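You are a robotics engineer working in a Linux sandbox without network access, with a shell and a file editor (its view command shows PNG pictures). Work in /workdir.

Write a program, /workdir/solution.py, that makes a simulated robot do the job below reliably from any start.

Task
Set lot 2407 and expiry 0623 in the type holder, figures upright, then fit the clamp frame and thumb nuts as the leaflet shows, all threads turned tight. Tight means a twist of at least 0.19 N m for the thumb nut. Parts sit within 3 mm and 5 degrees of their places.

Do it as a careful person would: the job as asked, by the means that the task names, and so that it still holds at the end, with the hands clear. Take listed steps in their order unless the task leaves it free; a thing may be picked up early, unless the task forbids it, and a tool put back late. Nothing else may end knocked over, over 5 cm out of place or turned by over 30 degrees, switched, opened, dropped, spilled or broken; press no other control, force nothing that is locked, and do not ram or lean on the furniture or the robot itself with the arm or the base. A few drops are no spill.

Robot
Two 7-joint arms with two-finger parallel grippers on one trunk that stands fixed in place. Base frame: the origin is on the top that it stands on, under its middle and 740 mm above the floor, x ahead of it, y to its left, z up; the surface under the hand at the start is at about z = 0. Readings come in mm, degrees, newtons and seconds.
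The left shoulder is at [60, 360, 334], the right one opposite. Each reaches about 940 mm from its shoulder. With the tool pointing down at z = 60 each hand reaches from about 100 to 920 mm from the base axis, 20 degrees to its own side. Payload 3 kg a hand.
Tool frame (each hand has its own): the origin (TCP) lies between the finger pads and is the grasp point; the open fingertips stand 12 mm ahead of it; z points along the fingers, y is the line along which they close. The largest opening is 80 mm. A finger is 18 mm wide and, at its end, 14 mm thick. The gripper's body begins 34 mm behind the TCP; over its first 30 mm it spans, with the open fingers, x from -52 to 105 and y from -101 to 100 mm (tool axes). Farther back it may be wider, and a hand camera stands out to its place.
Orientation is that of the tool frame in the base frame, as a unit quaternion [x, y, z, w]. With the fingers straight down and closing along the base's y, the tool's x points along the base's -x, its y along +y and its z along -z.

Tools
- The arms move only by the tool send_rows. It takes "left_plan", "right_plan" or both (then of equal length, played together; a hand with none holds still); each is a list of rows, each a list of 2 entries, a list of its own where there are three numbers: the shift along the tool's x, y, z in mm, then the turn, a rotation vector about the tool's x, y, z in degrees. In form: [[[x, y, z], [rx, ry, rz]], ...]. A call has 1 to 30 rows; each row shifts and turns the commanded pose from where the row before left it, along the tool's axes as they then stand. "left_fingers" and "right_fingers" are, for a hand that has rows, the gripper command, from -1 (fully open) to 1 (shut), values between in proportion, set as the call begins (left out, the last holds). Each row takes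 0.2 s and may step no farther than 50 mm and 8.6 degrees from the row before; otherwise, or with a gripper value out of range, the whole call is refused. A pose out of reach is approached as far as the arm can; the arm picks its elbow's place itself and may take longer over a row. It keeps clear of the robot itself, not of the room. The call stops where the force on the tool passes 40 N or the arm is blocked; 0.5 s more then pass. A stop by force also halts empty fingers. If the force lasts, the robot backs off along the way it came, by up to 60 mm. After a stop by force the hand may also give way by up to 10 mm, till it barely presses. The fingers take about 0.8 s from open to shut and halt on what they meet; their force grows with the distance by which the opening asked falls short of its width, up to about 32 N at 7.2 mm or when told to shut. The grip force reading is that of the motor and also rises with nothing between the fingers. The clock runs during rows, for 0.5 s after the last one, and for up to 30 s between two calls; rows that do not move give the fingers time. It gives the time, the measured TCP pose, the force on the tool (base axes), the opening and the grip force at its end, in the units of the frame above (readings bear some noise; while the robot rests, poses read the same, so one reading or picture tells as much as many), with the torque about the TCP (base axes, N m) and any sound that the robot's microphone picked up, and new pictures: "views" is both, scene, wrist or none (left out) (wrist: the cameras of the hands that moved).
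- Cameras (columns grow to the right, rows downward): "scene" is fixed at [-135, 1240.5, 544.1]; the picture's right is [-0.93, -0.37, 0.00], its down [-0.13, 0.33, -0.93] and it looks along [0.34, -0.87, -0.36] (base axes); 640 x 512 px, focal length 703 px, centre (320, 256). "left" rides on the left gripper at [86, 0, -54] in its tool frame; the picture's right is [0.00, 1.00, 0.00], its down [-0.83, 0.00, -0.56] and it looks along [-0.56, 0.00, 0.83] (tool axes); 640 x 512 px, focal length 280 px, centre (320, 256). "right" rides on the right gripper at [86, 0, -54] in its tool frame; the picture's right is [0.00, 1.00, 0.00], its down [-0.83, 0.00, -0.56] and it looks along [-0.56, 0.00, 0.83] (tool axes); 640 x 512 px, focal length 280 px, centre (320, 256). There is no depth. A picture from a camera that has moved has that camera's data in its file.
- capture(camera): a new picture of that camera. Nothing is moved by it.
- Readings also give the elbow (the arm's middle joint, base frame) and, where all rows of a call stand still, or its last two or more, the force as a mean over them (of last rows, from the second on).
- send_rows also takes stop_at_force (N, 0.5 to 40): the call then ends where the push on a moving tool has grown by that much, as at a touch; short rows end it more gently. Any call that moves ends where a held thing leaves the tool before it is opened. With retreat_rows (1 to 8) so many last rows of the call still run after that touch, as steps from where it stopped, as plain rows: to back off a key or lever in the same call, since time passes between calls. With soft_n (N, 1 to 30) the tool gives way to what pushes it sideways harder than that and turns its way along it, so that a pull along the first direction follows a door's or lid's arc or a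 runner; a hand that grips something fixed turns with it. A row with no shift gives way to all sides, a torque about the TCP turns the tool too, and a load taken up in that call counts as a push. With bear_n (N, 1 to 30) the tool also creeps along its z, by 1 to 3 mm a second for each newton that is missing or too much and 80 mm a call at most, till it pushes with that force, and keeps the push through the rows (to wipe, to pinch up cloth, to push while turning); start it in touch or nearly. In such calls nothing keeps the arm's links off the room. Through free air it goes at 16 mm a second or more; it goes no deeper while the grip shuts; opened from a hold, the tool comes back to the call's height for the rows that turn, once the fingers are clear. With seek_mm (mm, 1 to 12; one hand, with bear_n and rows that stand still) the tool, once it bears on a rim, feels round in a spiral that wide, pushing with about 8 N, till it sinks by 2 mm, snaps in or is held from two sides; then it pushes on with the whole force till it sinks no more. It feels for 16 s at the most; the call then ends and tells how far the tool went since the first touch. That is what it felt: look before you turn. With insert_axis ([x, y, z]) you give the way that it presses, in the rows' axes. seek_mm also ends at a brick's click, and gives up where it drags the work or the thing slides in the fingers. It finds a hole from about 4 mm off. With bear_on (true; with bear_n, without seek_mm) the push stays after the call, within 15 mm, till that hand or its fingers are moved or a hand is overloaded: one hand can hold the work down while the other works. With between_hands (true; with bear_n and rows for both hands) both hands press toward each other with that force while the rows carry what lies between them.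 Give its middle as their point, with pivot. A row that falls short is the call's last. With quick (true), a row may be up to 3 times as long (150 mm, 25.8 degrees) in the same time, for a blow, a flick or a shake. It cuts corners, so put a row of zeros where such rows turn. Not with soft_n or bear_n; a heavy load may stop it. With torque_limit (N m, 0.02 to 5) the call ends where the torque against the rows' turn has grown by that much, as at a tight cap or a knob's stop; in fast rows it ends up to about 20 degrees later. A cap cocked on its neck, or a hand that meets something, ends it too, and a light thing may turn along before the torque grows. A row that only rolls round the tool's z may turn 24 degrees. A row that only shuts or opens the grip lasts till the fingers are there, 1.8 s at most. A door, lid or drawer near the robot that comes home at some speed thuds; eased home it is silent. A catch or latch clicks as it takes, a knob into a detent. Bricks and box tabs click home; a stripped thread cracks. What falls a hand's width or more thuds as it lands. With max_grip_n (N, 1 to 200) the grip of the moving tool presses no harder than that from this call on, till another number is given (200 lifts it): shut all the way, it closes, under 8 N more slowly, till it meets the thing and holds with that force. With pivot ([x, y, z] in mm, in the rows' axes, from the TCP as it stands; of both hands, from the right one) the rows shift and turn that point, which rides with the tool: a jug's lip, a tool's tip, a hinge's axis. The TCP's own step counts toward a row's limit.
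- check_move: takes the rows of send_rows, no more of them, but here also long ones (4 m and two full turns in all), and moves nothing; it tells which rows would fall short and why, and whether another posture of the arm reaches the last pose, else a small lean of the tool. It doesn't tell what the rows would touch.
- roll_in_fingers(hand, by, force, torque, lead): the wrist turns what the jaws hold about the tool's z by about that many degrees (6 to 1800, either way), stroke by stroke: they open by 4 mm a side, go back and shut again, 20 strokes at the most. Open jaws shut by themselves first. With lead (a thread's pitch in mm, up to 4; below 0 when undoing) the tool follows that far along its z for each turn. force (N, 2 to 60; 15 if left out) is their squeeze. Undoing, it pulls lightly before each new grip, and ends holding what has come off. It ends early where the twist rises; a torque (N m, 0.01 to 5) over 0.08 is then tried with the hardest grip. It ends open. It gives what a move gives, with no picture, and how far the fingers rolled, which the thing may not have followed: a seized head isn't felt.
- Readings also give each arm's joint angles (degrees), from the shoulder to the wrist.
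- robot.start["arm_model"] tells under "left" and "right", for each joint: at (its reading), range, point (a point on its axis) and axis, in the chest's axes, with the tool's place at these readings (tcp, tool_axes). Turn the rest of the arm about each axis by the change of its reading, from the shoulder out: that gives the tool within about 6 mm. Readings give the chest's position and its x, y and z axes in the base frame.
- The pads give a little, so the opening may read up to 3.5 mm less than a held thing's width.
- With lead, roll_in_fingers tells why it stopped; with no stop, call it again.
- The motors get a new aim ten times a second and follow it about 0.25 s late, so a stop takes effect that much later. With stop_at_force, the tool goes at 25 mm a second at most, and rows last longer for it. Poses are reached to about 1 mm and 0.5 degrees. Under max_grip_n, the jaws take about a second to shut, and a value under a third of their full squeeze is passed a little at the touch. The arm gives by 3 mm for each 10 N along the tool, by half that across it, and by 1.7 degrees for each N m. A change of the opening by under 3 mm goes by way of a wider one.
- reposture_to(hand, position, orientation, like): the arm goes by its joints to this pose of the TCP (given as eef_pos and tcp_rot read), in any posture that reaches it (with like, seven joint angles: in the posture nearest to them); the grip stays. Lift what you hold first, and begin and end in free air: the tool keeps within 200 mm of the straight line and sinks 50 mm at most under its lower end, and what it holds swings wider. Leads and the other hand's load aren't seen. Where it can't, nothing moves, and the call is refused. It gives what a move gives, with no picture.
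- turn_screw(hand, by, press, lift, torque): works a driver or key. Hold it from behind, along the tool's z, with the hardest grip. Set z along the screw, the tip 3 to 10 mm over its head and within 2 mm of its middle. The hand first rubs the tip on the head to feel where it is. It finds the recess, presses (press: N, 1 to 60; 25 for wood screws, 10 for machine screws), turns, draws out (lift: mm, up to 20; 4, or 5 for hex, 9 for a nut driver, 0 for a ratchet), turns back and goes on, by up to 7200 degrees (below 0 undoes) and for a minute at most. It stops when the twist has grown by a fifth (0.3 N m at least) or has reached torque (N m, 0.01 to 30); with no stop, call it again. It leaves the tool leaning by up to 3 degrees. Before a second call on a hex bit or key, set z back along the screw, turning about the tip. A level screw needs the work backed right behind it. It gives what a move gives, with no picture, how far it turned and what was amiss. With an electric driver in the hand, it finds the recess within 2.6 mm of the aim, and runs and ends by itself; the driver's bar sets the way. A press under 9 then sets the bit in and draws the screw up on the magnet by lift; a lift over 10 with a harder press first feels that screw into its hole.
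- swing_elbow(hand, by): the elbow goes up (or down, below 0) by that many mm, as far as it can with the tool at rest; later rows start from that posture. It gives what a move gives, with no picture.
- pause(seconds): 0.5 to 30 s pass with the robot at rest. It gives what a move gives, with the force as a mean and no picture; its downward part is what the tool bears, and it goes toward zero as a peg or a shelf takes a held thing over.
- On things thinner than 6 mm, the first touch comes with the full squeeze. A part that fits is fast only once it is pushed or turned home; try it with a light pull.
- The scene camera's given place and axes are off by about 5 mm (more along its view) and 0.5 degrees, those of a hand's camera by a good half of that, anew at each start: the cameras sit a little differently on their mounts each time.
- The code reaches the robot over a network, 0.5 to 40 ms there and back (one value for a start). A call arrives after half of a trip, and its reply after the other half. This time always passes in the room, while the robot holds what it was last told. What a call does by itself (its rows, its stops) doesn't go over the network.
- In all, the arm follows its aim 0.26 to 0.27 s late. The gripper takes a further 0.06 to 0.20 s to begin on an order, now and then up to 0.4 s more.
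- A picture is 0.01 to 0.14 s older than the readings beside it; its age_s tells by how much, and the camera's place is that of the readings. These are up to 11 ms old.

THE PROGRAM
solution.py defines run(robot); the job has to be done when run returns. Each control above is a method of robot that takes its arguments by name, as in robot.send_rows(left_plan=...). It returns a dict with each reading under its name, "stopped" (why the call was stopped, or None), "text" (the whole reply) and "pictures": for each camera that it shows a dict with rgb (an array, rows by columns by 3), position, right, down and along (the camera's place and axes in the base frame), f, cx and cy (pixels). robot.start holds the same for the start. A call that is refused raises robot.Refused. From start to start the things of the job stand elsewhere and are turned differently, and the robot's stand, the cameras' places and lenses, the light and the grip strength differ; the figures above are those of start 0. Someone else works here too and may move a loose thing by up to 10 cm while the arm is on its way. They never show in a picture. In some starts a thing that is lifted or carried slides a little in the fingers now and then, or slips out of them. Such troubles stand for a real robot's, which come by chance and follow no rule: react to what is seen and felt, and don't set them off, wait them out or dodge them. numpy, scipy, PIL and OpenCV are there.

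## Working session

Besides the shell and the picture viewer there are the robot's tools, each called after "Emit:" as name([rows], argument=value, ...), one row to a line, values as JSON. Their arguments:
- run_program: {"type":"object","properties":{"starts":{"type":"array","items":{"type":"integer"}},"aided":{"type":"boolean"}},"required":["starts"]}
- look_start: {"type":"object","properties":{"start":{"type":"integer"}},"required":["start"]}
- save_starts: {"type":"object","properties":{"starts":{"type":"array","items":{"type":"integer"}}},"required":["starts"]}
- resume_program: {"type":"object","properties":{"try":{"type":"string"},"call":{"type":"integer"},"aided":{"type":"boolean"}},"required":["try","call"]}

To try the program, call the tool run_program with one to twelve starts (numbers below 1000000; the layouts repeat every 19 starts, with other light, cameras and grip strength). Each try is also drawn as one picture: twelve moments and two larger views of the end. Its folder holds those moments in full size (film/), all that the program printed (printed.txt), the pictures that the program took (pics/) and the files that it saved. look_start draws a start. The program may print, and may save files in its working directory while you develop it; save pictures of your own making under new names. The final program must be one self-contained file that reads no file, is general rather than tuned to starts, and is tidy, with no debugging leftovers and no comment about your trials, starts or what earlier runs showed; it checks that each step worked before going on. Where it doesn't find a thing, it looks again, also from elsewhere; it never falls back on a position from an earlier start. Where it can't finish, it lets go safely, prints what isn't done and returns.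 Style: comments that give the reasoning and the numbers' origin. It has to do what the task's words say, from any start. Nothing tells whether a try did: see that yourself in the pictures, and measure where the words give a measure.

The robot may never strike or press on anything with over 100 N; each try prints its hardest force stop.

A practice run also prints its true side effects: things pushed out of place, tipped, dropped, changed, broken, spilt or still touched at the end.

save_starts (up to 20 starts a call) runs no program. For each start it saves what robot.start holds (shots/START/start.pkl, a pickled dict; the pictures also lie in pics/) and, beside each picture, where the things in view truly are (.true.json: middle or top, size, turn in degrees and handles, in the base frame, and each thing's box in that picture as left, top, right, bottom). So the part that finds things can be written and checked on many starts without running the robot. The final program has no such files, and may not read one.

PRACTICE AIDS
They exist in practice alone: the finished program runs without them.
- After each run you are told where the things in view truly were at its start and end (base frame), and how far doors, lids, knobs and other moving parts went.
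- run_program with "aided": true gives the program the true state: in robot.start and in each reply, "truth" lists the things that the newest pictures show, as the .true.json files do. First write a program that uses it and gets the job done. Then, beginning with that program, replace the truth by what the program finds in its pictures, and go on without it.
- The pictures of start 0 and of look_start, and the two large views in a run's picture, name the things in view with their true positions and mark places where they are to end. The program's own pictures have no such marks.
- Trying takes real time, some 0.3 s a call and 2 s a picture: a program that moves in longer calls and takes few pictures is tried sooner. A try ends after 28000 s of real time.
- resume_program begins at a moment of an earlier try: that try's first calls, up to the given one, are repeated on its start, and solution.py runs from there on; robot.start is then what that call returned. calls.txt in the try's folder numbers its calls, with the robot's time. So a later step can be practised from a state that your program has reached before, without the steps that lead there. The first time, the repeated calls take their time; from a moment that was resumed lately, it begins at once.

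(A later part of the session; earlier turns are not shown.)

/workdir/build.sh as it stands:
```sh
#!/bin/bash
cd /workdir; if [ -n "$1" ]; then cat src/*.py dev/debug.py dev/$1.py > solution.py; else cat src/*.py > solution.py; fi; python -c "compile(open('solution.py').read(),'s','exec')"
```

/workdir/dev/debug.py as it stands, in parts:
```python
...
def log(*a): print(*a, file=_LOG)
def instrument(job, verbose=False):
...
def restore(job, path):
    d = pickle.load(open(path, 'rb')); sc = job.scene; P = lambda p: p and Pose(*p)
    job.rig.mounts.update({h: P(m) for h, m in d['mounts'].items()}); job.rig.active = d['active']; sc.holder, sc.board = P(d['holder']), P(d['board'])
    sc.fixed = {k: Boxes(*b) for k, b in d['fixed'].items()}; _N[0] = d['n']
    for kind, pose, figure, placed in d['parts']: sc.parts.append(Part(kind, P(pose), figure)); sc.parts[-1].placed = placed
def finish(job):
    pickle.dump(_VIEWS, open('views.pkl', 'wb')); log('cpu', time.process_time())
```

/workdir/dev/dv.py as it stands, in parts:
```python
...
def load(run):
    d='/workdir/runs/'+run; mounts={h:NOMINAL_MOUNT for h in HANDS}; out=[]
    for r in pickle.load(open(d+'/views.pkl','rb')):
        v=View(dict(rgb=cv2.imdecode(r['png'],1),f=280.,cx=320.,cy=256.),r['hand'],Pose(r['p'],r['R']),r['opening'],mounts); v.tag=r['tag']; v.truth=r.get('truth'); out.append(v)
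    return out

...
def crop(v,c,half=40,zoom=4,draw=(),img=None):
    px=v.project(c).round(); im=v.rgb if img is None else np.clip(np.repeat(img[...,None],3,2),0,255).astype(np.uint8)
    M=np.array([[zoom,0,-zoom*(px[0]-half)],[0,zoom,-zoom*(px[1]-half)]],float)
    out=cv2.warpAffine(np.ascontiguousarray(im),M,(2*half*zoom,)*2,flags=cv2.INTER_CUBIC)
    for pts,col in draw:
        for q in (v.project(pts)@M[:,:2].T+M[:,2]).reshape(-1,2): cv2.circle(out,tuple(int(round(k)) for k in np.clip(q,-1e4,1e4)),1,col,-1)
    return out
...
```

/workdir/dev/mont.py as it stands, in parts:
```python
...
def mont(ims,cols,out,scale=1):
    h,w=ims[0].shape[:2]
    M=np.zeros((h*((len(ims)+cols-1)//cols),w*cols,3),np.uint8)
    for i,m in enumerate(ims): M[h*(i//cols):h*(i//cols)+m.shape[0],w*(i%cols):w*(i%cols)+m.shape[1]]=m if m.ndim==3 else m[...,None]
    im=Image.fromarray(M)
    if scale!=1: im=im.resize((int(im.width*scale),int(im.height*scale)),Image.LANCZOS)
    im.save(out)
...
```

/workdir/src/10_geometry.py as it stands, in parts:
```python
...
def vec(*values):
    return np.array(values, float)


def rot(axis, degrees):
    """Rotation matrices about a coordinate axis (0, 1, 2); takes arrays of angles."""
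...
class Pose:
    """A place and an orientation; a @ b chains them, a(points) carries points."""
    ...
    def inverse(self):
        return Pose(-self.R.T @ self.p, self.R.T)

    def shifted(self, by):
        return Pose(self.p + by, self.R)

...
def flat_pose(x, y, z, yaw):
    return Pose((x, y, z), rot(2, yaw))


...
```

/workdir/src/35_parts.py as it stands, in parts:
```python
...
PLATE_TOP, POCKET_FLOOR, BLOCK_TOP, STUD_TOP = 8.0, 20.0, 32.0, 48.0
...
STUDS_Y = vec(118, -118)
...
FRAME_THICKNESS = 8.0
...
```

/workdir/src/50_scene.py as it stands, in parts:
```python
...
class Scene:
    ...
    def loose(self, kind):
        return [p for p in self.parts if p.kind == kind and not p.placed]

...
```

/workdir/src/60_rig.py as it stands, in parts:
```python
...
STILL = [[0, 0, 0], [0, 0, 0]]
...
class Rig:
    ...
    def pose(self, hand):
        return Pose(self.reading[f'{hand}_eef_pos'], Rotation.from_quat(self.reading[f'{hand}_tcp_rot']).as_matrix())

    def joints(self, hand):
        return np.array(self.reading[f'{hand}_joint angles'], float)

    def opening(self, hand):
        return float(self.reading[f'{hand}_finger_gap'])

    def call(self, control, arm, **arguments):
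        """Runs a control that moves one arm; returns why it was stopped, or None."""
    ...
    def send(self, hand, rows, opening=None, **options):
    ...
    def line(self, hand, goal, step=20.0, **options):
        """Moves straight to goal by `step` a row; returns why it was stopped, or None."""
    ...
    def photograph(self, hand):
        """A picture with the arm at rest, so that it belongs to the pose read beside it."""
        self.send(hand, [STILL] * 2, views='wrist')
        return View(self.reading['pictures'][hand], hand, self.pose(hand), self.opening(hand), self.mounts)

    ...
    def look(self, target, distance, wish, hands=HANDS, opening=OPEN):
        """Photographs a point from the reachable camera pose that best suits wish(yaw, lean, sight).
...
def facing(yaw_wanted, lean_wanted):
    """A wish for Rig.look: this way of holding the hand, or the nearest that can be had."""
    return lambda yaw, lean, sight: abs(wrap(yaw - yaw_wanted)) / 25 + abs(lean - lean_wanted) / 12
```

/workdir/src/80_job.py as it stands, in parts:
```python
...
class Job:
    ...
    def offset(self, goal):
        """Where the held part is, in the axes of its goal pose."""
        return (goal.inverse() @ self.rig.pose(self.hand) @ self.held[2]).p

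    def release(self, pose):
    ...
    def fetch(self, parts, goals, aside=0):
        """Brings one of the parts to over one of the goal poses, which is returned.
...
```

```bash
cd /workdir && cut -c1-700 runs/014_start1/log.txt | grep -v "^left\|^right\|^chest\|^t:\|^truth" | head -90; cat runs/014_start1/printed.txt | head; tail -50 runs/014_start1/calls.txt
```

```text
fit plans [(np.float64(0.8), 'left', array([ 235., -270.,   12.])), (np.float64(0.7), 'left', array([ 193., -186.,   12.]))]
#200 photo 0 left t393.5
confirm nut None 0.94 [-0.05  0.14 -0.  ] -0.0
gripped 24.7 38.4 [-0.03  0.25  0.3 ]
#206 photo 1 left t407.2
in hand 0.62 [0.11 0.12 0.17] [0.07 0.13 0.  ] 24.7
at [ 0.42 -0.1  11.32] [ 49.7   6.6   4.8 163.5  -4.9  10.   59.3]
#209 photo 2 left t410.5
#210 t413.2 send_rows {'bear_n': 5} p [259.7  68.   62.8] F [-1.6  2.   3.2] T [ 0.   -0.03  0.04] gap 24.7 | 
borne [0.08 0.09 6.42]
#211 photo 3 left t414.1
#212 t422.0 roll_in_fingers {'hand': 'left', 'by': 1800, 'lead': 1.0, 'torque': 0.28} p [259.7  66.9  61.1] F [-0.5 -0.7 -0.3] T [0.   0.01 0.  ] gap 25.0 | stops so far: 1, the hardest at 40 N stopped: the force on the tool passed its limit at 40 N (the readings are from after the stop); C=M fingers rolled: 241.0 strokes: 2
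rolled [-0.54  1.32  4.73] [ -12.7   18.9   55.1  158.5  -56.6   18.5 -189.6]
stops so far: 1, the hardest at 40 N
stopped: the force on the tool passed its limit at 40 N (the readings are from after the stop); the commanded pose is now the measured one
fingers rolled: 241.0
strokes: 2
#213 photo 4 left t423.0
#214 t485.9 roll_in_fingers {'hand': 'left', 'by': 1800, 'lead': 1.0, 'torque': 0.28} p [260.4  68.2  57.9] F [ 0.3  0.2 -0.8] T [0.01 0.   0.  ] gap 38.9 | stops so far: 1, the hardest at 40 N fingers rolled: 910.0 strokes: 6
rolled [-0.49 -0.42  1.52] [ -19.1   24.4   60.2  156.9  -65.6   24.2 -193.3]
stops so far: 1, the hardest at 40 N
fingers rolled: 910.0
strokes: 6
#215 photo 5 left t486.8
#216 t550.1 roll_in_fingers {'hand': 'left', 'by': 1800, 'lead': 1.0, 'torque': 0.28} p [259.8  68.1  57.2] F [ 0.2  0.1 -0.4] T [-0.02 -0.01  0.01] gap 38.9 | stops so far: 1, the hardest at 40 N fingers rolled: 900.0 strokes: 6
rolled [-0.13  0.03  0.82] [ -18.7   24.4   59.7  157.   -66.9   23.7 -193.2]
stops so far: 1, the hardest at 40 N
fingers rolled: 900.0
strokes: 6
#217 photo 6 left t551.1
#220 photo 7 left t555.0
fit plans [(np.float64(1.1), 'left', array([ 235., -270.,   12.]))]
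#223 photo 8 left t565.2
confirm nut None 0.75 [-0.09  0.02  0.  ] 0.0
gripped 25.2 38.4 [-0.35 -0.2   0.1 ]
#229 photo 9 left t577.2
in hand 0.65 [-0.02  0.15  0.19] [-0.08 -0.08  0.  ] 25.2
at [-0.26 -0.43 10.81] [  37.    33.1   30.8  122.   -31.3   32.8 -104.3]
#232 photo 10 left t580.5
#233 t583.1 send_rows {'bear_n': 5} p [ 259.9 -168.2   62.8] F [-1.3  2.8  5.8] T [-0.06 -0.03 -0.13] gap 24.9 | stops so far: 1, the hardest at 40 N
borne [ 0.37 -0.5   6.21]
#234 photo 11 left t584.1
#235 t648.5 roll_in_fingers {'hand': 'left', 'by': 1800, 'lead': 1.0, 'torque': 0.28} p [ 260. -168.   59.] F [-0.3  0.5  0. ] T [0.01 0.01 0.02] gap 38.9 | stops so far: 1, the hardest at 40 N fingers rolled: 1000.0 strokes: 7
rolled [ 0.04 -0.45  2.41] [  16.2   47.2   52.5  119.1  -58.    43.9 -189. ]
stops so far: 1, the hardest at 40 N
fingers rolled: 1000.0
strokes: 7
#236 photo 12 left t649.4
#237 t713.1 roll_in_fingers {'hand': 'left', 'by': 1800, 'lead': 1.0, 'torque': 0.28} p [ 260.1 -167.7   56.4] F [-0.4 -1.1  0.4] T [ 0.02  0.02 -0.02] gap 38.9 | stops so far: 1, the hardest at 40 N fingers rolled: 900.0 strokes: 6
rolled [-0.21 -0.27 -0.18] [  14.8   48.9   53.8  118.8  -59.2   44.7 -189.3]
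stops so far: 1, the hardest at 40 N
fingers rolled: 900.0
strokes: 6
#238 photo 13 left t714.1
#241 photo 14 left t718.0
cpu 15.442456844
192 372.9 s send_rows
193 373.8 s send_rows
194 376.4 s send_rows
195 378.3 s send_rows
196 380.1 s send_rows
197 381.0 s send_rows
198 391.4 s reposture_to
199 392.6 s send_rows
200 393.5 s send_rows
201 395.2 s send_rows
202 398.7 s send_rows
203 400.9 s send_rows
204 402.8 s send_rows
205 406.2 s reposture_to
206 407.2 s send_rows
207 408.6 s send_rows
208 409.6 s send_rows
209 410.5 s send_rows
210 413.2 s send_rows
211 414.1 s send_rows
212 422.0 s roll_in_fingers
213 423.0 s send_rows
214 485.9 s roll_in_fingers
215 486.8 s send_rows
216 550.1 s roll_in_fingers
217 551.1 s send_rows
218 552.3 s send_rows
219 554.0 s send_rows
220 555.0 s send_rows
221 563.0 s reposture_to
222 564.3 s send_rows
223 565.2 s send_rows
224 566.9 s send_rows
225 570.5 s send_rows
226 572.6 s send_rows
227 574.5 s send_rows
228 576.2 s reposture_to
229 577.2 s send_rows
230 578.6 s send_rows
231 579.5 s send_rows
232 580.5 s send_rows
233 583.1 s send_rows
234 584.1 s send_rows
235 648.5 s roll_in_fingers
236 649.4 s send_rows
237 713.1 s roll_in_fingers
238 714.1 s send_rows
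239 715.3 s send_rows
240 717.0 s send_rows
241 718.0 s send_rows
```

View /workdir/runs/014_start1/film.png

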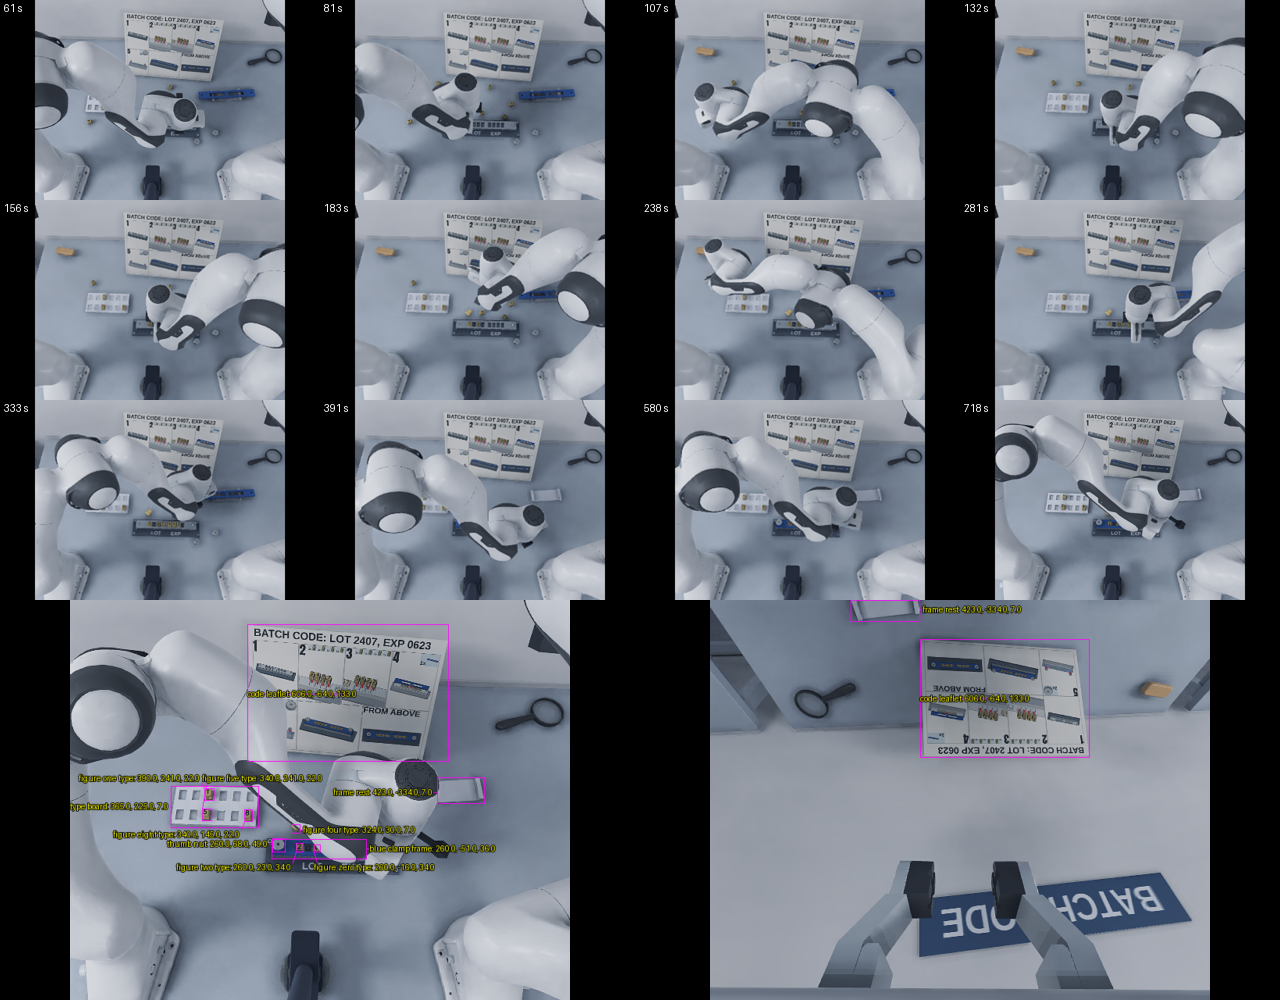

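```bash
cd /workdir && ls runs/014_start1/film && paste <(sed -n 48,80p runs/013_start1/calls.txt) <(sed -n 48,80p runs/014_start1/calls.txt) && mkdir -p /tmp/v && cat dev/mont.py && cd dev && python - <<'EOF'
from dv import *
V=load('014_start1')
mont([V[i].rgb for i in (1,3,4,7)],2,'/tmp/v/a.png')
EOF
```

```text
00_61s.png
01_81s.png
02_107s.png
03_132s.png
04_156s.png
05_183s.png
06_238s.png
07_281s.png
08_333s.png
09_391s.png
10_580s.png
11_718s.png
48 86.9 s send_rows	48 86.9 s send_rows
49 88.7 s send_rows	49 88.7 s send_rows
50 90.4 s send_rows	50 90.4 s send_rows
51 91.4 s send_rows	51 91.4 s send_rows
52 94.8 s reposture_to	52 94.8 s reposture_to
53 97.3 s reposture_to	53 97.3 s reposture_to
54 99.2 s reposture_to	54 99.2 s reposture_to
55 100.5 s reposture_to	55 100.5 s reposture_to
56 102.5 s reposture_to	56 102.5 s reposture_to
57 104.4 s send_rows	57 104.4 s send_rows
58 105.3 s send_rows	58 105.3 s send_rows
59 107.0 s send_rows	59 107.0 s send_rows
60 110.5 s send_rows	60 110.5 s send_rows
61 112.7 s send_rows	61 112.7 s send_rows
62 114.4 s send_rows	62 114.4 s send_rows
63 117.5 s reposture_to	63 118.0 s reposture_to
64 118.5 s send_rows	64 118.9 s send_rows
65 120.1 s send_rows	65 120.5 s send_rows
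66 121.1 s send_rows	66 121.5 s send_rows
67 123.6 s send_rows	67 124.0 s send_rows
68 129.9 s send_rows	68 131.8 s send_rows
69 131.3 s send_rows	69 133.8 s send_rows
70 133.0 s send_rows	70 135.5 s send_rows
71 134.0 s send_rows	71 136.4 s send_rows
72 137.1 s reposture_to	72 139.6 s reposture_to
73 138.5 s send_rows	73 140.9 s send_rows
74 139.4 s send_rows	74 141.9 s send_rows
75 141.1 s send_rows	75 143.6 s send_rows
76 144.6 s send_rows	76 147.1 s send_rows
77 146.8 s send_rows	77 149.2 s send_rows
78 148.5 s send_rows	78 151.0 s send_rows
79 151.2 s reposture_to	79 153.7 s reposture_to
80 152.1 s send_rows	80 154.6 s send_rows
import pickle,numpy as np,sys
from PIL import Image
def mont(ims,cols,out,scale=1):
    h,w=ims[0].shape[:2]
    M=np.zeros((h*((len(ims)+cols-1)//cols),w*cols,3),np.uint8)
    for i,m in enumerate(ims): M[h*(i//cols):h*(i//cols)+m.shape[0],w*(i%cols):w*(i%cols)+m.shape[1]]=m if m.ndim==3 else m[...,None]
    im=Image.fromarray(M)
    if scale!=1: im=im.resize((int(im.width*scale),int(im.height*scale)),Image.LANCZOS)
    im.save(out)
if __name__=='__main__':
    mont([pickle.load(open(f'{n}.pkl','rb'))['rgb'] for n in sys.argv[3:]],int(sys.argv[2]),sys.argv[1])
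```

View /tmp/v/a.png

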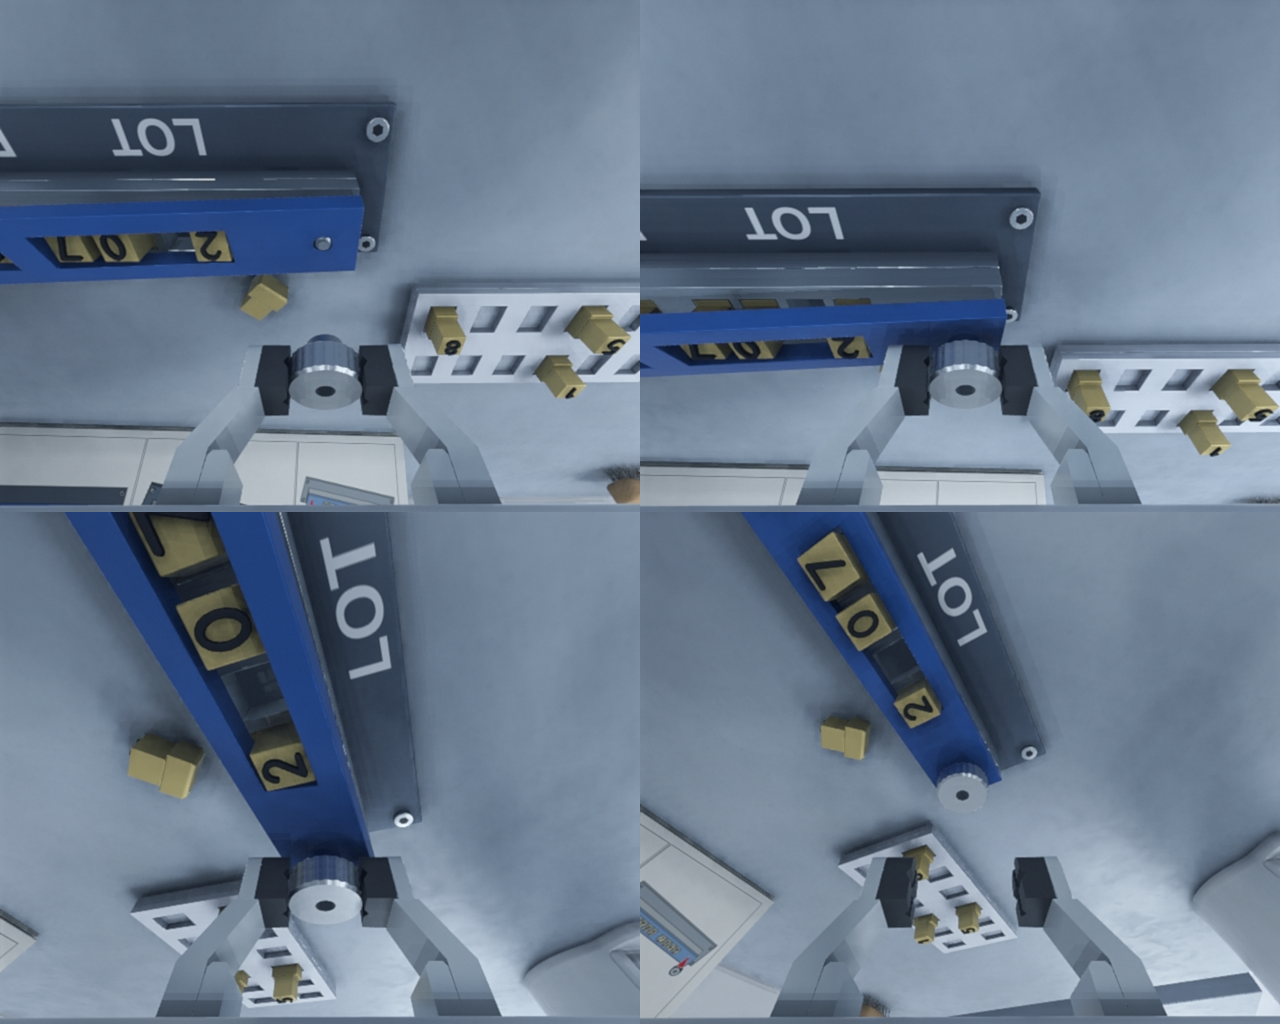

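```bash
cd /workdir && tail -12 runs/013_start1/log.txt | cut -c1-300; cat > dev/exp3.py <<'EOF'
def run(robot):
    job=Job(robot); instrument(job); rig=job.rig; sc=job.scene
    try:
        restore(job,'/workdir/runs/013_start1/state_frame.pkl')
        for yaw in (0, 90):
            job.look(sc.holder((0,0,40)), 230, facing(yaw, 25))
        for y in STUDS_Y[::-1]:
            seat = sc.holder @ Pose((0, y, BLOCK_TOP+FRAME_THICKNESS))
            goal = job.fetch(sc.loose('nut'), [seat @ flat_pose(0,0,0,yaw) for yaw in range(0,360,30)], sc.holder.R @ vec(30,0,0))
            hand=job.hand; part=job.held[0]
            tool = goal @ job.held[2].inverse()
            for height in (22, 11):
                rig.line(hand, tool.shifted(height * Z), 8)
            log('at', job.offset(goal), rig.joints(hand))
            rig.send(hand, [STILL] * 10, bear_n=5)
            log('borne', job.offset(goal))
            for i in range(5):
                t0=time.time()
                rig.call('roll_in_fingers', hand, hand=hand, by=1800, lead=1.0, torque=0.27)
                log('rolled', job.offset(goal), rig.joints(hand), time.time()-t0, {k:v for k,v in rig.reading.items() if not k.startswith(('left','right','chest','text','truth','pic'))})
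                job.photograph()
                if 'twist' in rig.reading['text'] or 'tight' in rig.reading['text']: break
            job.release(goal); job.photograph(); part.placed=True
        for yaw in (0, 90):
            job.look(sc.holder((0,0,40)), 230, facing(yaw, 25))
    except Exception: log(traceback.format_exc())
    finish(job)
EOF
./build.sh exp3
```

```text
#185 photo 27 left t353.5
confirm frame None 0.68 [-0.54  0.02  0.  ] -0.2
gripped 35.8 37.9 [ 0.32 -0.84  0.3 ]
#191 photo 28 left t368.1
in hand 0.45 [0.51 0.05 0.2 ] [-0.01 -0.62  0.09] 35.8
   at [-0.12  0.08 19.7 ]
#194 t372.6 send_rows {'bear_n': 8} p [260.5 -50.   45.3] F [-0.3  2.3  6.1] T [0.   0.03 0.  ] gap 35.8 | 
   borne [-0.54  0.5   0.1 ]
#197 photo 29 left t378.0
confirm frame None 0.79 [ 0.45 -0.78 -0.  ] -0.1
#197 STATE frame
cpu 11.834974704
```

Emit:
resume_program(try="013_start1", call=197, aided=true)

```text
start 1: the program ran to its end; ended at 1065 s after 66 calls; force stops 0; side effects: none; picture: runs/015_start1/film.png
truly, at the start (base frame, mm): figure two type middle [305.0, -134.0, 14.0], turned -25.0 degrees; figure four type middle [269.0, 295.0, 14.0], turned 26.0 degrees; figure zero type middle [467.0, 305.0, 14.0], turned -146.0 degrees; figure seven type middle [456.0, -66.0, 14.0], turned 83.0 degrees; figure zero type middle [467.0, 186.0, 14.0], turned -168.0 degrees; figure six type middle [322.0, -30.0, 14.0], turned 10.0 degrees; figure two type middle [401.0, -36.0, 14.0], turned 144.0 degrees; figure three type middle [369.0, -168.0, 14.0], turned 25.0 degrees; blue clamp frame middle [423.0, -334.0, 18.0], turned -85.0 degrees; thumb nut middle [235.0, -270.0, 9.0], turned -27.0 degrees; thumb nut middle [193.0, -185.0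, 9.0], turned -150.0 degrees; code leaflet middle [606.0, -64.0, 133.0], turned -94.0 degrees; figure one type middle [390.0, 241.0, 22.0], turned -90.0 degrees; type board middle [365.0, 225.0, 7.0], turned -90.0 degrees; figure eight type middle [340.0, 145.0, 22.0], turned -90.0 degrees; figure five type middle [340.0, 241.0, 22.0], turned -90.0 degrees
truly, at the end (base frame, mm): figure two type middle [260.0, -104.0, 34.0], turned -90.0 degrees; figure four type middle [324.0, 30.0, 7.0], turned -125.0 degrees; figure zero type middle [260.0, -65.0, 34.0], turned -90.0 degrees; figure seven type middle [260.0, -35.0, 34.0], turned -90.0 degrees; figure zero type middle [260.0, -16.0, 34.0], turned -90.0 degrees; figure six type middle [260.0, -84.0, 34.0], turned -90.0 degrees; figure two type middle [260.0, 23.0, 34.0], turned -90.0 degrees; figure three type middle [260.0, -123.0, 34.0], turned -90.0 degrees; blue clamp frame middle [261.0, -50.0, 36.0], turned 90.0 degrees; thumb nut middle [260.0, 68.0, 49.0], turned 79.0 degrees; thumb nut middle [260.0, -168.0, 49.0], turned -87.0 degrees; figure eight type middle [340.0, 145.0, 22.0], turned -90.0 degrees; figure five type middle [340.0, 241.0, 22.0], turned -90.0 degrees; type board middle [365.0, 225.0, 7.0], turned -90.0 degrees; code leaflet middle [606.0, -64.0, 133.0], turned -94.0 degrees; figure one type middle [390.0, 241.0, 22.0], turned -90.0 degrees
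```

```bash
cd /workdir && cut -c1-600 runs/015_start1/log.txt
```

```text
#200 photo 0 left t386.3
#204 photo 1 right t394.2
fit plans [(np.float64(1.4), 'left', array([ 235., -270.,   12.])), (np.float64(1.4), 'left', array([ 193., -186.,   12.]))]
#209 photo 2 left t411.6
confirm nut None 0.94 [-0.14  0.3   0.  ] -0.0
gripped 24.4 38.0 [0.09 0.62 0.7 ]
#215 photo 3 left t424.2
in hand 0.77 [ 0.13  0.11 -0.03] [ 0.27 -0.31  0.  ] 24.4
at [ 0.23 -0.03  9.93] [ 48.7  30.3  19.5 122.7 -20.3  30.3  23.7]
#218 t429.2 send_rows {'bear_n': 5} p [ 259.6 -167.4   62.3] F [0.1 2.5 5.3] T [-0.04  0.08  0.  ] gap 24.4 | 
borne [0.5  0.38 6.53]
#219 t495.0 roll_in_fingers {'hand': 'left', 'by': 1800, 'lead': 1.0, 'torque': 0.27} p [ 259.9 -168.3   59.7] F [-0.1  0.8 -0.1] T [-0.01 -0.04  0.  ] gap 39.1 | fingers rolled: 1140.0 strokes: 7
rolled [-0.37  0.03  3.93] [  14.7   49.    54.5  118.6  -60.    46.  -193. ] 44.420414686203 {'stopped': None, 't': 495.0, 'fingers rolled': 1140.0, 'strokes': 7}
#220 photo 4 left t495.9
#221 t558.9 roll_in_fingers {'hand': 'left', 'by': 1800, 'lead': 1.0, 'torque': 0.27} p [ 259.9 -168.    58.4] F [0.5 0.1 0.3] T [0.   0.01 0.  ] gap 39.1 | fingers rolled: 900.0 strokes: 6
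rolled [-0.08 -0.01  2.63] [  15.    48.7   54.   118.8  -60.1   45.4 -193.6] 51.809603452682495 {'stopped': None, 't': 558.9, 'fingers rolled': 900.0, 'strokes': 6}
#222 photo 5 left t559.9
#223 t597.8 roll_in_fingers {'hand': 'left', 'by': 1800, 'lead': 1.0, 'torque': 0.27} p [ 259.7 -168.1   58.4] F [-0.6  0.2 -1.1] T [-0.03  0.    0.  ] gap 40.2 | fingers rolled: 209.0 strokes: 4 stopped: the twist at the wrist rose to the torque asked for
rolled [-0.4   0.24  2.63] [ 34.4  35.4  33.1 121.5 -37.1  32.7 -59. ] 31.31388783454895 {'stopped': 'the twist at the wrist rose to the torque asked for', 't': 597.8, 'fingers rolled': 209.0, 'strokes': 4}
#224 photo 6 left t598.7
#225 t642.6 roll_in_fingers {'hand': 'left', 'by': 1800, 'lead': 1.0, 'torque': 0.27} p [ 260.3 -168.3   59.6] F [-0.9 -0.7  0.1] T [0.01 0.01 0.01] gap 38.9 | fingers rolled: 432.0 strokes: 5 stopped: the twist at the wrist rose to the torque asked for
rolled [-0.67 -0.32  3.83] [  22.5   41.5   45.2  120.3  -50.2   38.1 -126.1] 36.095261335372925 {'stopped': 'the twist at the wrist rose to the torque asked for', 't': 642.6, 'fingers rolled': 432.0, 'strokes': 5}
#226 photo 7 left t643.6
#227 t714.3 roll_in_fingers {'hand': 'left', 'by': 1800, 'lead': 1.0, 'torque': 0.27} p [ 259.3 -167.7   63.2] F [0.1 0.4 0.7] T [-0.01  0.    0.01] gap 39.2 | fingers rolled: 786.0 strokes: 6
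rolled [0.01 0.65 7.43] [  21.5   41.7   46.6  120.4  -50.8   39.1 -132.3] 63.0054976940155 {'stopped': None, 't': 714.3, 'fingers rolled': 786.0, 'strokes': 6}
#228 photo 8 left t715.3
#231 photo 9 left t719.2
fit plans [(np.float64(0.8), 'left', array([ 235., -270.,   12.]))]
#234 photo 10 left t728.0
confirm nut None 0.6 [ 0.23  0.2  -0.  ] 0.0
gripped 25.2 37.2 [-0.34 -0.23 -0.2 ]
#241 photo 11 left t742.4
in hand 0.62 [-0.08  0.13  0.12] [ 0.11  1.05 -0.  ] 24.6
at [-0.22 -0.16 10.77] [ 47.1   6.6   6.5 163.6  -9.7   9.4  63.2]
#244 t747.3 send_rows {'bear_n': 5} p [260.   68.   63.3] F [-0.7  0.9  3.6] T [ 0.    0.   -0.04] gap 24.6 | 
borne [-0.08 -0.    6.47]
#245 t813.2 roll_in_fingers {'hand': 'left', 'by': 1800, 'lead': 1.0, 'torque': 0.27} p [259.8  67.7  60.8] F [-0.3  0.1  0. ] T [-0.01  0.   -0.03] gap 38.8 | fingers rolled: 1190.0 strokes: 7
rolled [-0.39  0.84  3.98] [ -17.    21.5   58.5  157.9  -62.    20.9 -191.3] 66.34572434425354 {'stopped': None, 't': 813.2, 'fingers rolled': 1190.0, 'strokes': 7}
#246 photo 12 left t814.2
#247 t877.5 roll_in_fingers {'hand': 'left', 'by': 1800, 'lead': 1.0, 'torque': 0.27} p [260.   68.2  59.3] F [-1.  -0.3  0.6] T [ 0.05  0.03 -0.01] gap 38.8 | fingers rolled: 900.0 strokes: 6
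rolled [-0.27  0.32  2.48] [ -19.4   23.9   60.3  157.3  -65.5   23.  -189.7] 71.98285937309265 {'stopped': None, 't': 877.5, 'fingers rolled': 900.0, 'strokes': 6}
#248 photo 13 left t878.4
#249 t949.8 roll_in_fingers {'hand': 'left', 'by': 1800, 'lead': 1.0, 'torque': 0.27} p [259.5  67.   63.4] F [-0.1  0.6  0. ] T [0.03 0.   0.  ] gap 39.0 | fingers rolled: 900.0 strokes: 6
rolled [-0.44  1.73  6.58] [ -22.    24.4   62.7  157.5  -65.3   23.5 -190.4] 75.98226380348206 {'stopped': None, 't': 949.8, 'fingers rolled': 900.0, 'strokes': 6}
#250 photo 14 left t950.7
#251 t1028.0 roll_in_fingers {'hand': 'left', 'by': 1800, 'lead': 1.0, 'torque': 0.27} p [260.1  68.2  65.5] F [-0.5  0.5  0.4] T [-0.01  0.01 -0.02] gap 40.6 | fingers rolled: 745.0 strokes: 7 stopped: the twist at the wrist rose to the torque asked for
rolled [-0.84 -0.79  8.69] [  7.1  10.6  39.5 161.5 -38.5  12.1 -56.4] 80.62798857688904 {'stopped': 'the twist at the wrist rose to the torque asked for', 't': 1028.0, 'fingers rolled': 745.0, 'strokes': 7}
#252 photo 15 left t1029.0
#253 t1046.3 roll_in_fingers {'hand': 'left', 'by': 1800, 'lead': 1.0, 'torque': 0.27} p [260.   67.7  65.4] F [-0.6  0.3  0.5] T [ 0.03  0.   -0.03] gap 39.4 | fingers rolled: 95.0 strokes: 3 stopped: the twist at the wrist rose to the torque asked for
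rolled [-1.1   0.52  8.59] [ -14.3   17.7   57.1  159.   -57.6   18.6 -150.7] 20.749619960784912 {'stopped': 'the twist at the wrist rose to the torque asked for', 't': 1046.3, 'fingers rolled': 95.0, 'strokes': 3}
#254 photo 16 left t1047.3
#257 photo 17 left t1051.2
#260 photo 18 left t1060.0
#263 photo 19 right t1065.4
cpu 15.676825349
```

```bash
cd /workdir/dev && python - <<'EOF'
from dv import *
V=load('015_start1')
mont([crop(V[i],vec(260,-50,40),160,2) for i in (0,1,18,19)],2,'/tmp/v/a.png')
EOF
```

```text
(no output)
```

View /tmp/v/a.png

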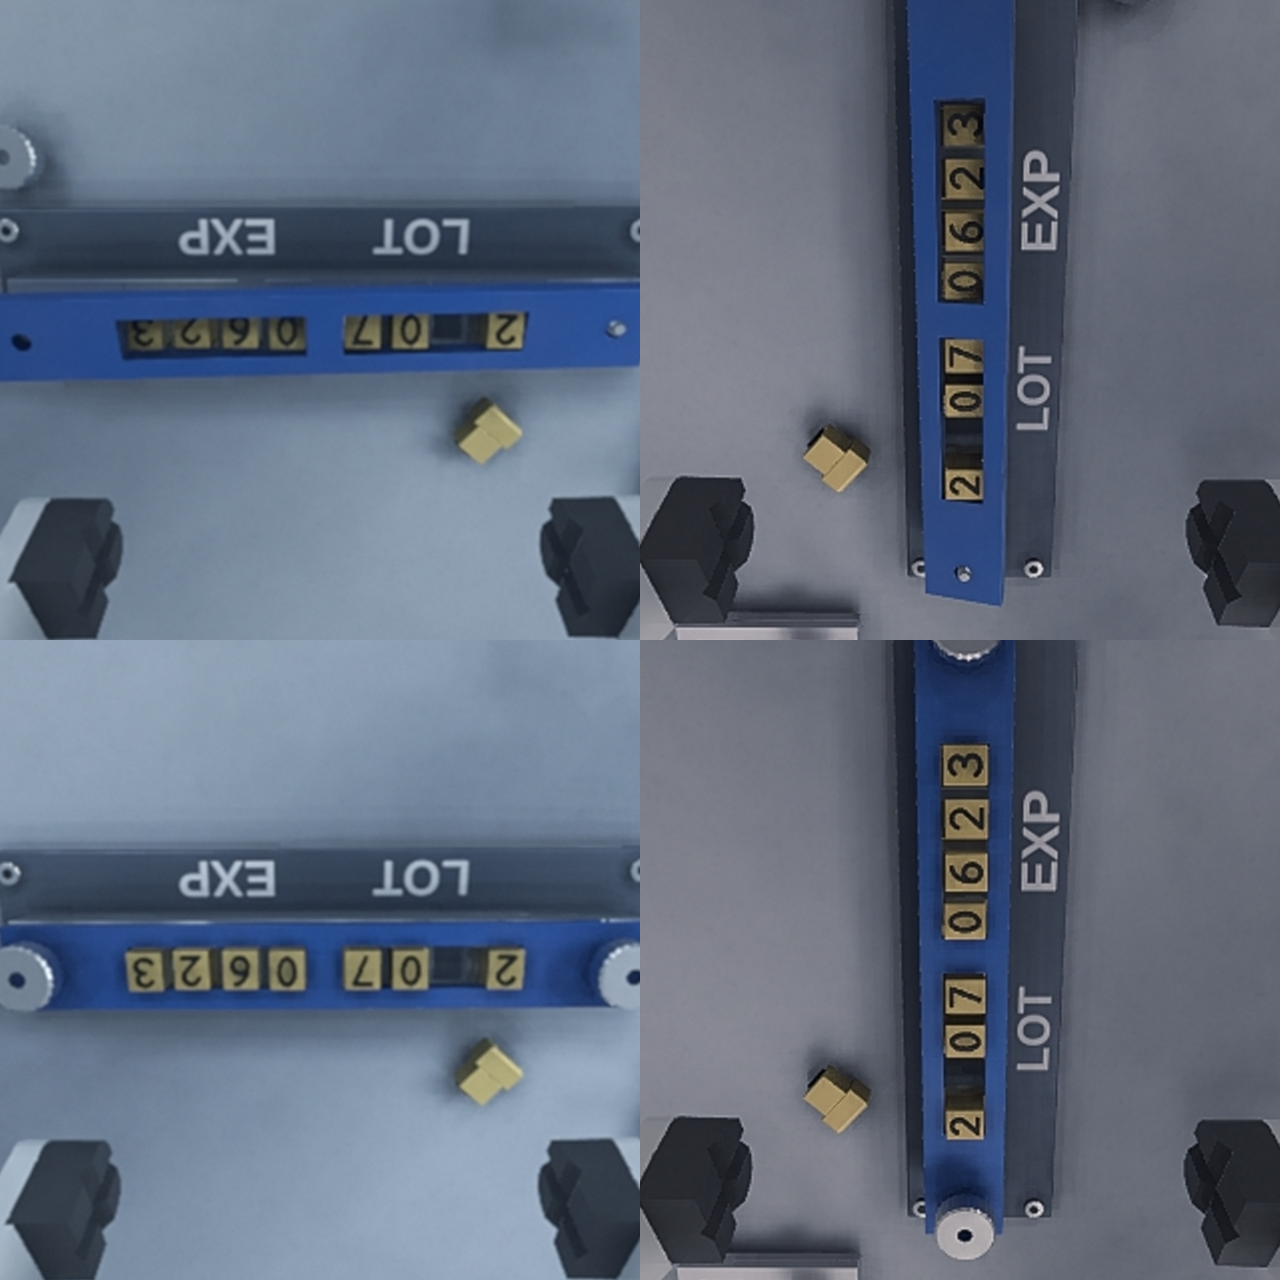

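```bash
cd /workdir
cat > dev/exp3.py <<'EOF'
def run(robot):
    job=Job(robot); instrument(job); rig=job.rig; sc=job.scene
    def roll(n, step): return [[[0,0,0],[0,0,step]]]*n
    def state(tag):
        h=job.hand; r=rig.reading
        log(tag, 't', r['t'], 'yaw', round(rig.pose(h).yaw,1), 'z', round(rig.pose(h).p[2],1), 'F', np.array(r[f'{h}_ft_force']), 'T', r[f'{h}_wrist_torque'], 'gap', rig.opening(h), r[f'{h}_grasp_force'], rig.joints(h).round(), r['stopped'], r.get('sound'))
    try:
        restore(job,'/workdir/runs/013_start1/state_frame.pkl')
        for y in STUDS_Y[::-1]:
            seat = sc.holder @ Pose((0, y, BLOCK_TOP+FRAME_THICKNESS))
            goal = job.fetch(sc.loose('nut'), [seat @ flat_pose(0,0,0,yaw) for yaw in range(0,360,30)], sc.holder.R @ vec(30,0,0))
            hand=job.hand; part=job.held[0]
            tool = goal @ job.held[2].inverse()
            rig.line(hand, tool.shifted(22 * Z), 8)
            by = rig.joints(hand)[6] - 40
            tool = tool @ Pose((0,0,0), rot(2, by if hand=='left' else 0))
            tool = Pose((*goal.p[:2], tool.p[2]), tool.R)
            for height in (22, 11):
                rig.line(hand, tool.shifted(height * Z), 8)
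            rig.send(hand, [STILL] * 10, bear_n=5)
            log('borne', job.offset(goal)); state('borne')
            z = rig.pose(hand).p[2]; turned = 0
            for i in range(20):
                y0 = rig.pose(hand).yaw
                fast = turned < 1750
                rig.send(hand, [STILL, [[0,0,1],[0,0,0]]] + (roll(7,24) if fast else roll(28,6)), 0, torque_limit=0.15 if fast else 0.08)
                turned += (y0 - rig.pose(hand).yaw + 20) % 360 - 20
                state(f'stroke {i} {turned:.0f}')
                if rig.reading['stopped']:
                    log(rig.reading['text'])
                    if turned > 1900: break
                back = (tool.yaw - rig.pose(hand).yaw + 20) % 360 - 20
                aim = Pose((*tool.p[:2], z - turned/360), tool.R)
                n = int(np.ceil(abs(back)/23))
                rig.send(hand, [STILL] + roll(max(n,1), -back/max(n,1)), 35)
                rig.line(hand, aim, 5)
                state('   back')
            for k in range(14):
                rig.send(hand, roll(2, 1.5 if k<8 else 4) + [STILL]*3); state(f'fine {k}')
                if 'crack' in rig.reading['text']: log(rig.reading['text'])
            rig.send(hand, [STILL]*10); state('wait')
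            job.release(goal); job.photograph(); part.placed=True
    except Exception: log(traceback.format_exc())
    finish(job)
EOF
./build.sh exp3
```

```text
(no output)
```

Emit:
resume_program(try="013_start1", call=197, aided=true)

```text
start 1: the program ran to its end; ended at 675 s after 138 calls; force stops 0; side effects: none; picture: runs/016_start1/film.png
truly, at the start (base frame, mm): figure two type middle [305.0, -134.0, 14.0], turned -25.0 degrees; figure four type middle [269.0, 295.0, 14.0], turned 26.0 degrees; figure zero type middle [467.0, 305.0, 14.0], turned -146.0 degrees; figure seven type middle [456.0, -66.0, 14.0], turned 83.0 degrees; figure zero type middle [467.0, 186.0, 14.0], turned -168.0 degrees; figure six type middle [322.0, -30.0, 14.0], turned 10.0 degrees; figure two type middle [401.0, -36.0, 14.0], turned 144.0 degrees; figure three type middle [369.0, -168.0, 14.0], turned 25.0 degrees; blue clamp frame middle [423.0, -334.0, 18.0], turned -85.0 degrees; thumb nut middle [235.0, -270.0, 9.0], turned -27.0 degrees; thumb nut middle [193.0, -185.0, 9.0], turned -150.0 degrees; code leaflet middle [606.0, -64.0, 133.0], turned -94.0 degrees; figure one type middle [390.0, 241.0, 22.0], turned -90.0 degrees; type board middle [365.0, 225.0, 7.0], turned -90.0 degrees; figure eight type middle [340.0, 145.0, 22.0], turned -90.0 degrees; figure five type middle [340.0, 241.0, 22.0], turned -90.0 degrees
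truly, at the end (base frame, mm): figure two type middle [260.0, -104.0, 34.0], turned -90.0 degrees; figure four type middle [324.0, 30.0, 7.0], turned -125.0 degrees; figure zero type middle [260.0, -65.0, 34.0], turned -90.0 degrees; figure seven type middle [260.0, -35.0, 34.0], turned -90.0 degrees; figure zero type middle [260.0, -16.0, 34.0], turned -90.0 degrees; figure six type middle [260.0, -84.0, 34.0], turned -90.0 degrees; figure two type middle [260.0, 23.0, 34.0], turned -90.0 degrees; figure three type middle [260.0, -123.0, 34.0], turned -90.0 degrees; blue clamp frame middle [259.0, -50.0, 36.0], turned 90.0 degrees; thumb nut middle [260.0, 68.0, 49.0], turned 64.0 degrees; thumb nut middle [260.0, -168.0, 49.0], turned -79.0 degrees; figure eight type middle [340.0, 145.0, 22.0], turned -90.0 degrees; figure five type middle [340.0, 241.0, 22.0], turned -90.0 degrees; type board middle [365.0, 225.0, 7.0], turned -90.0 degrees; figure one type middle [390.0, 241.0, 22.0], turned -90.0 degrees; code leaflet middle [606.0, -64.0, 133.0], turned -94.0 degrees
```

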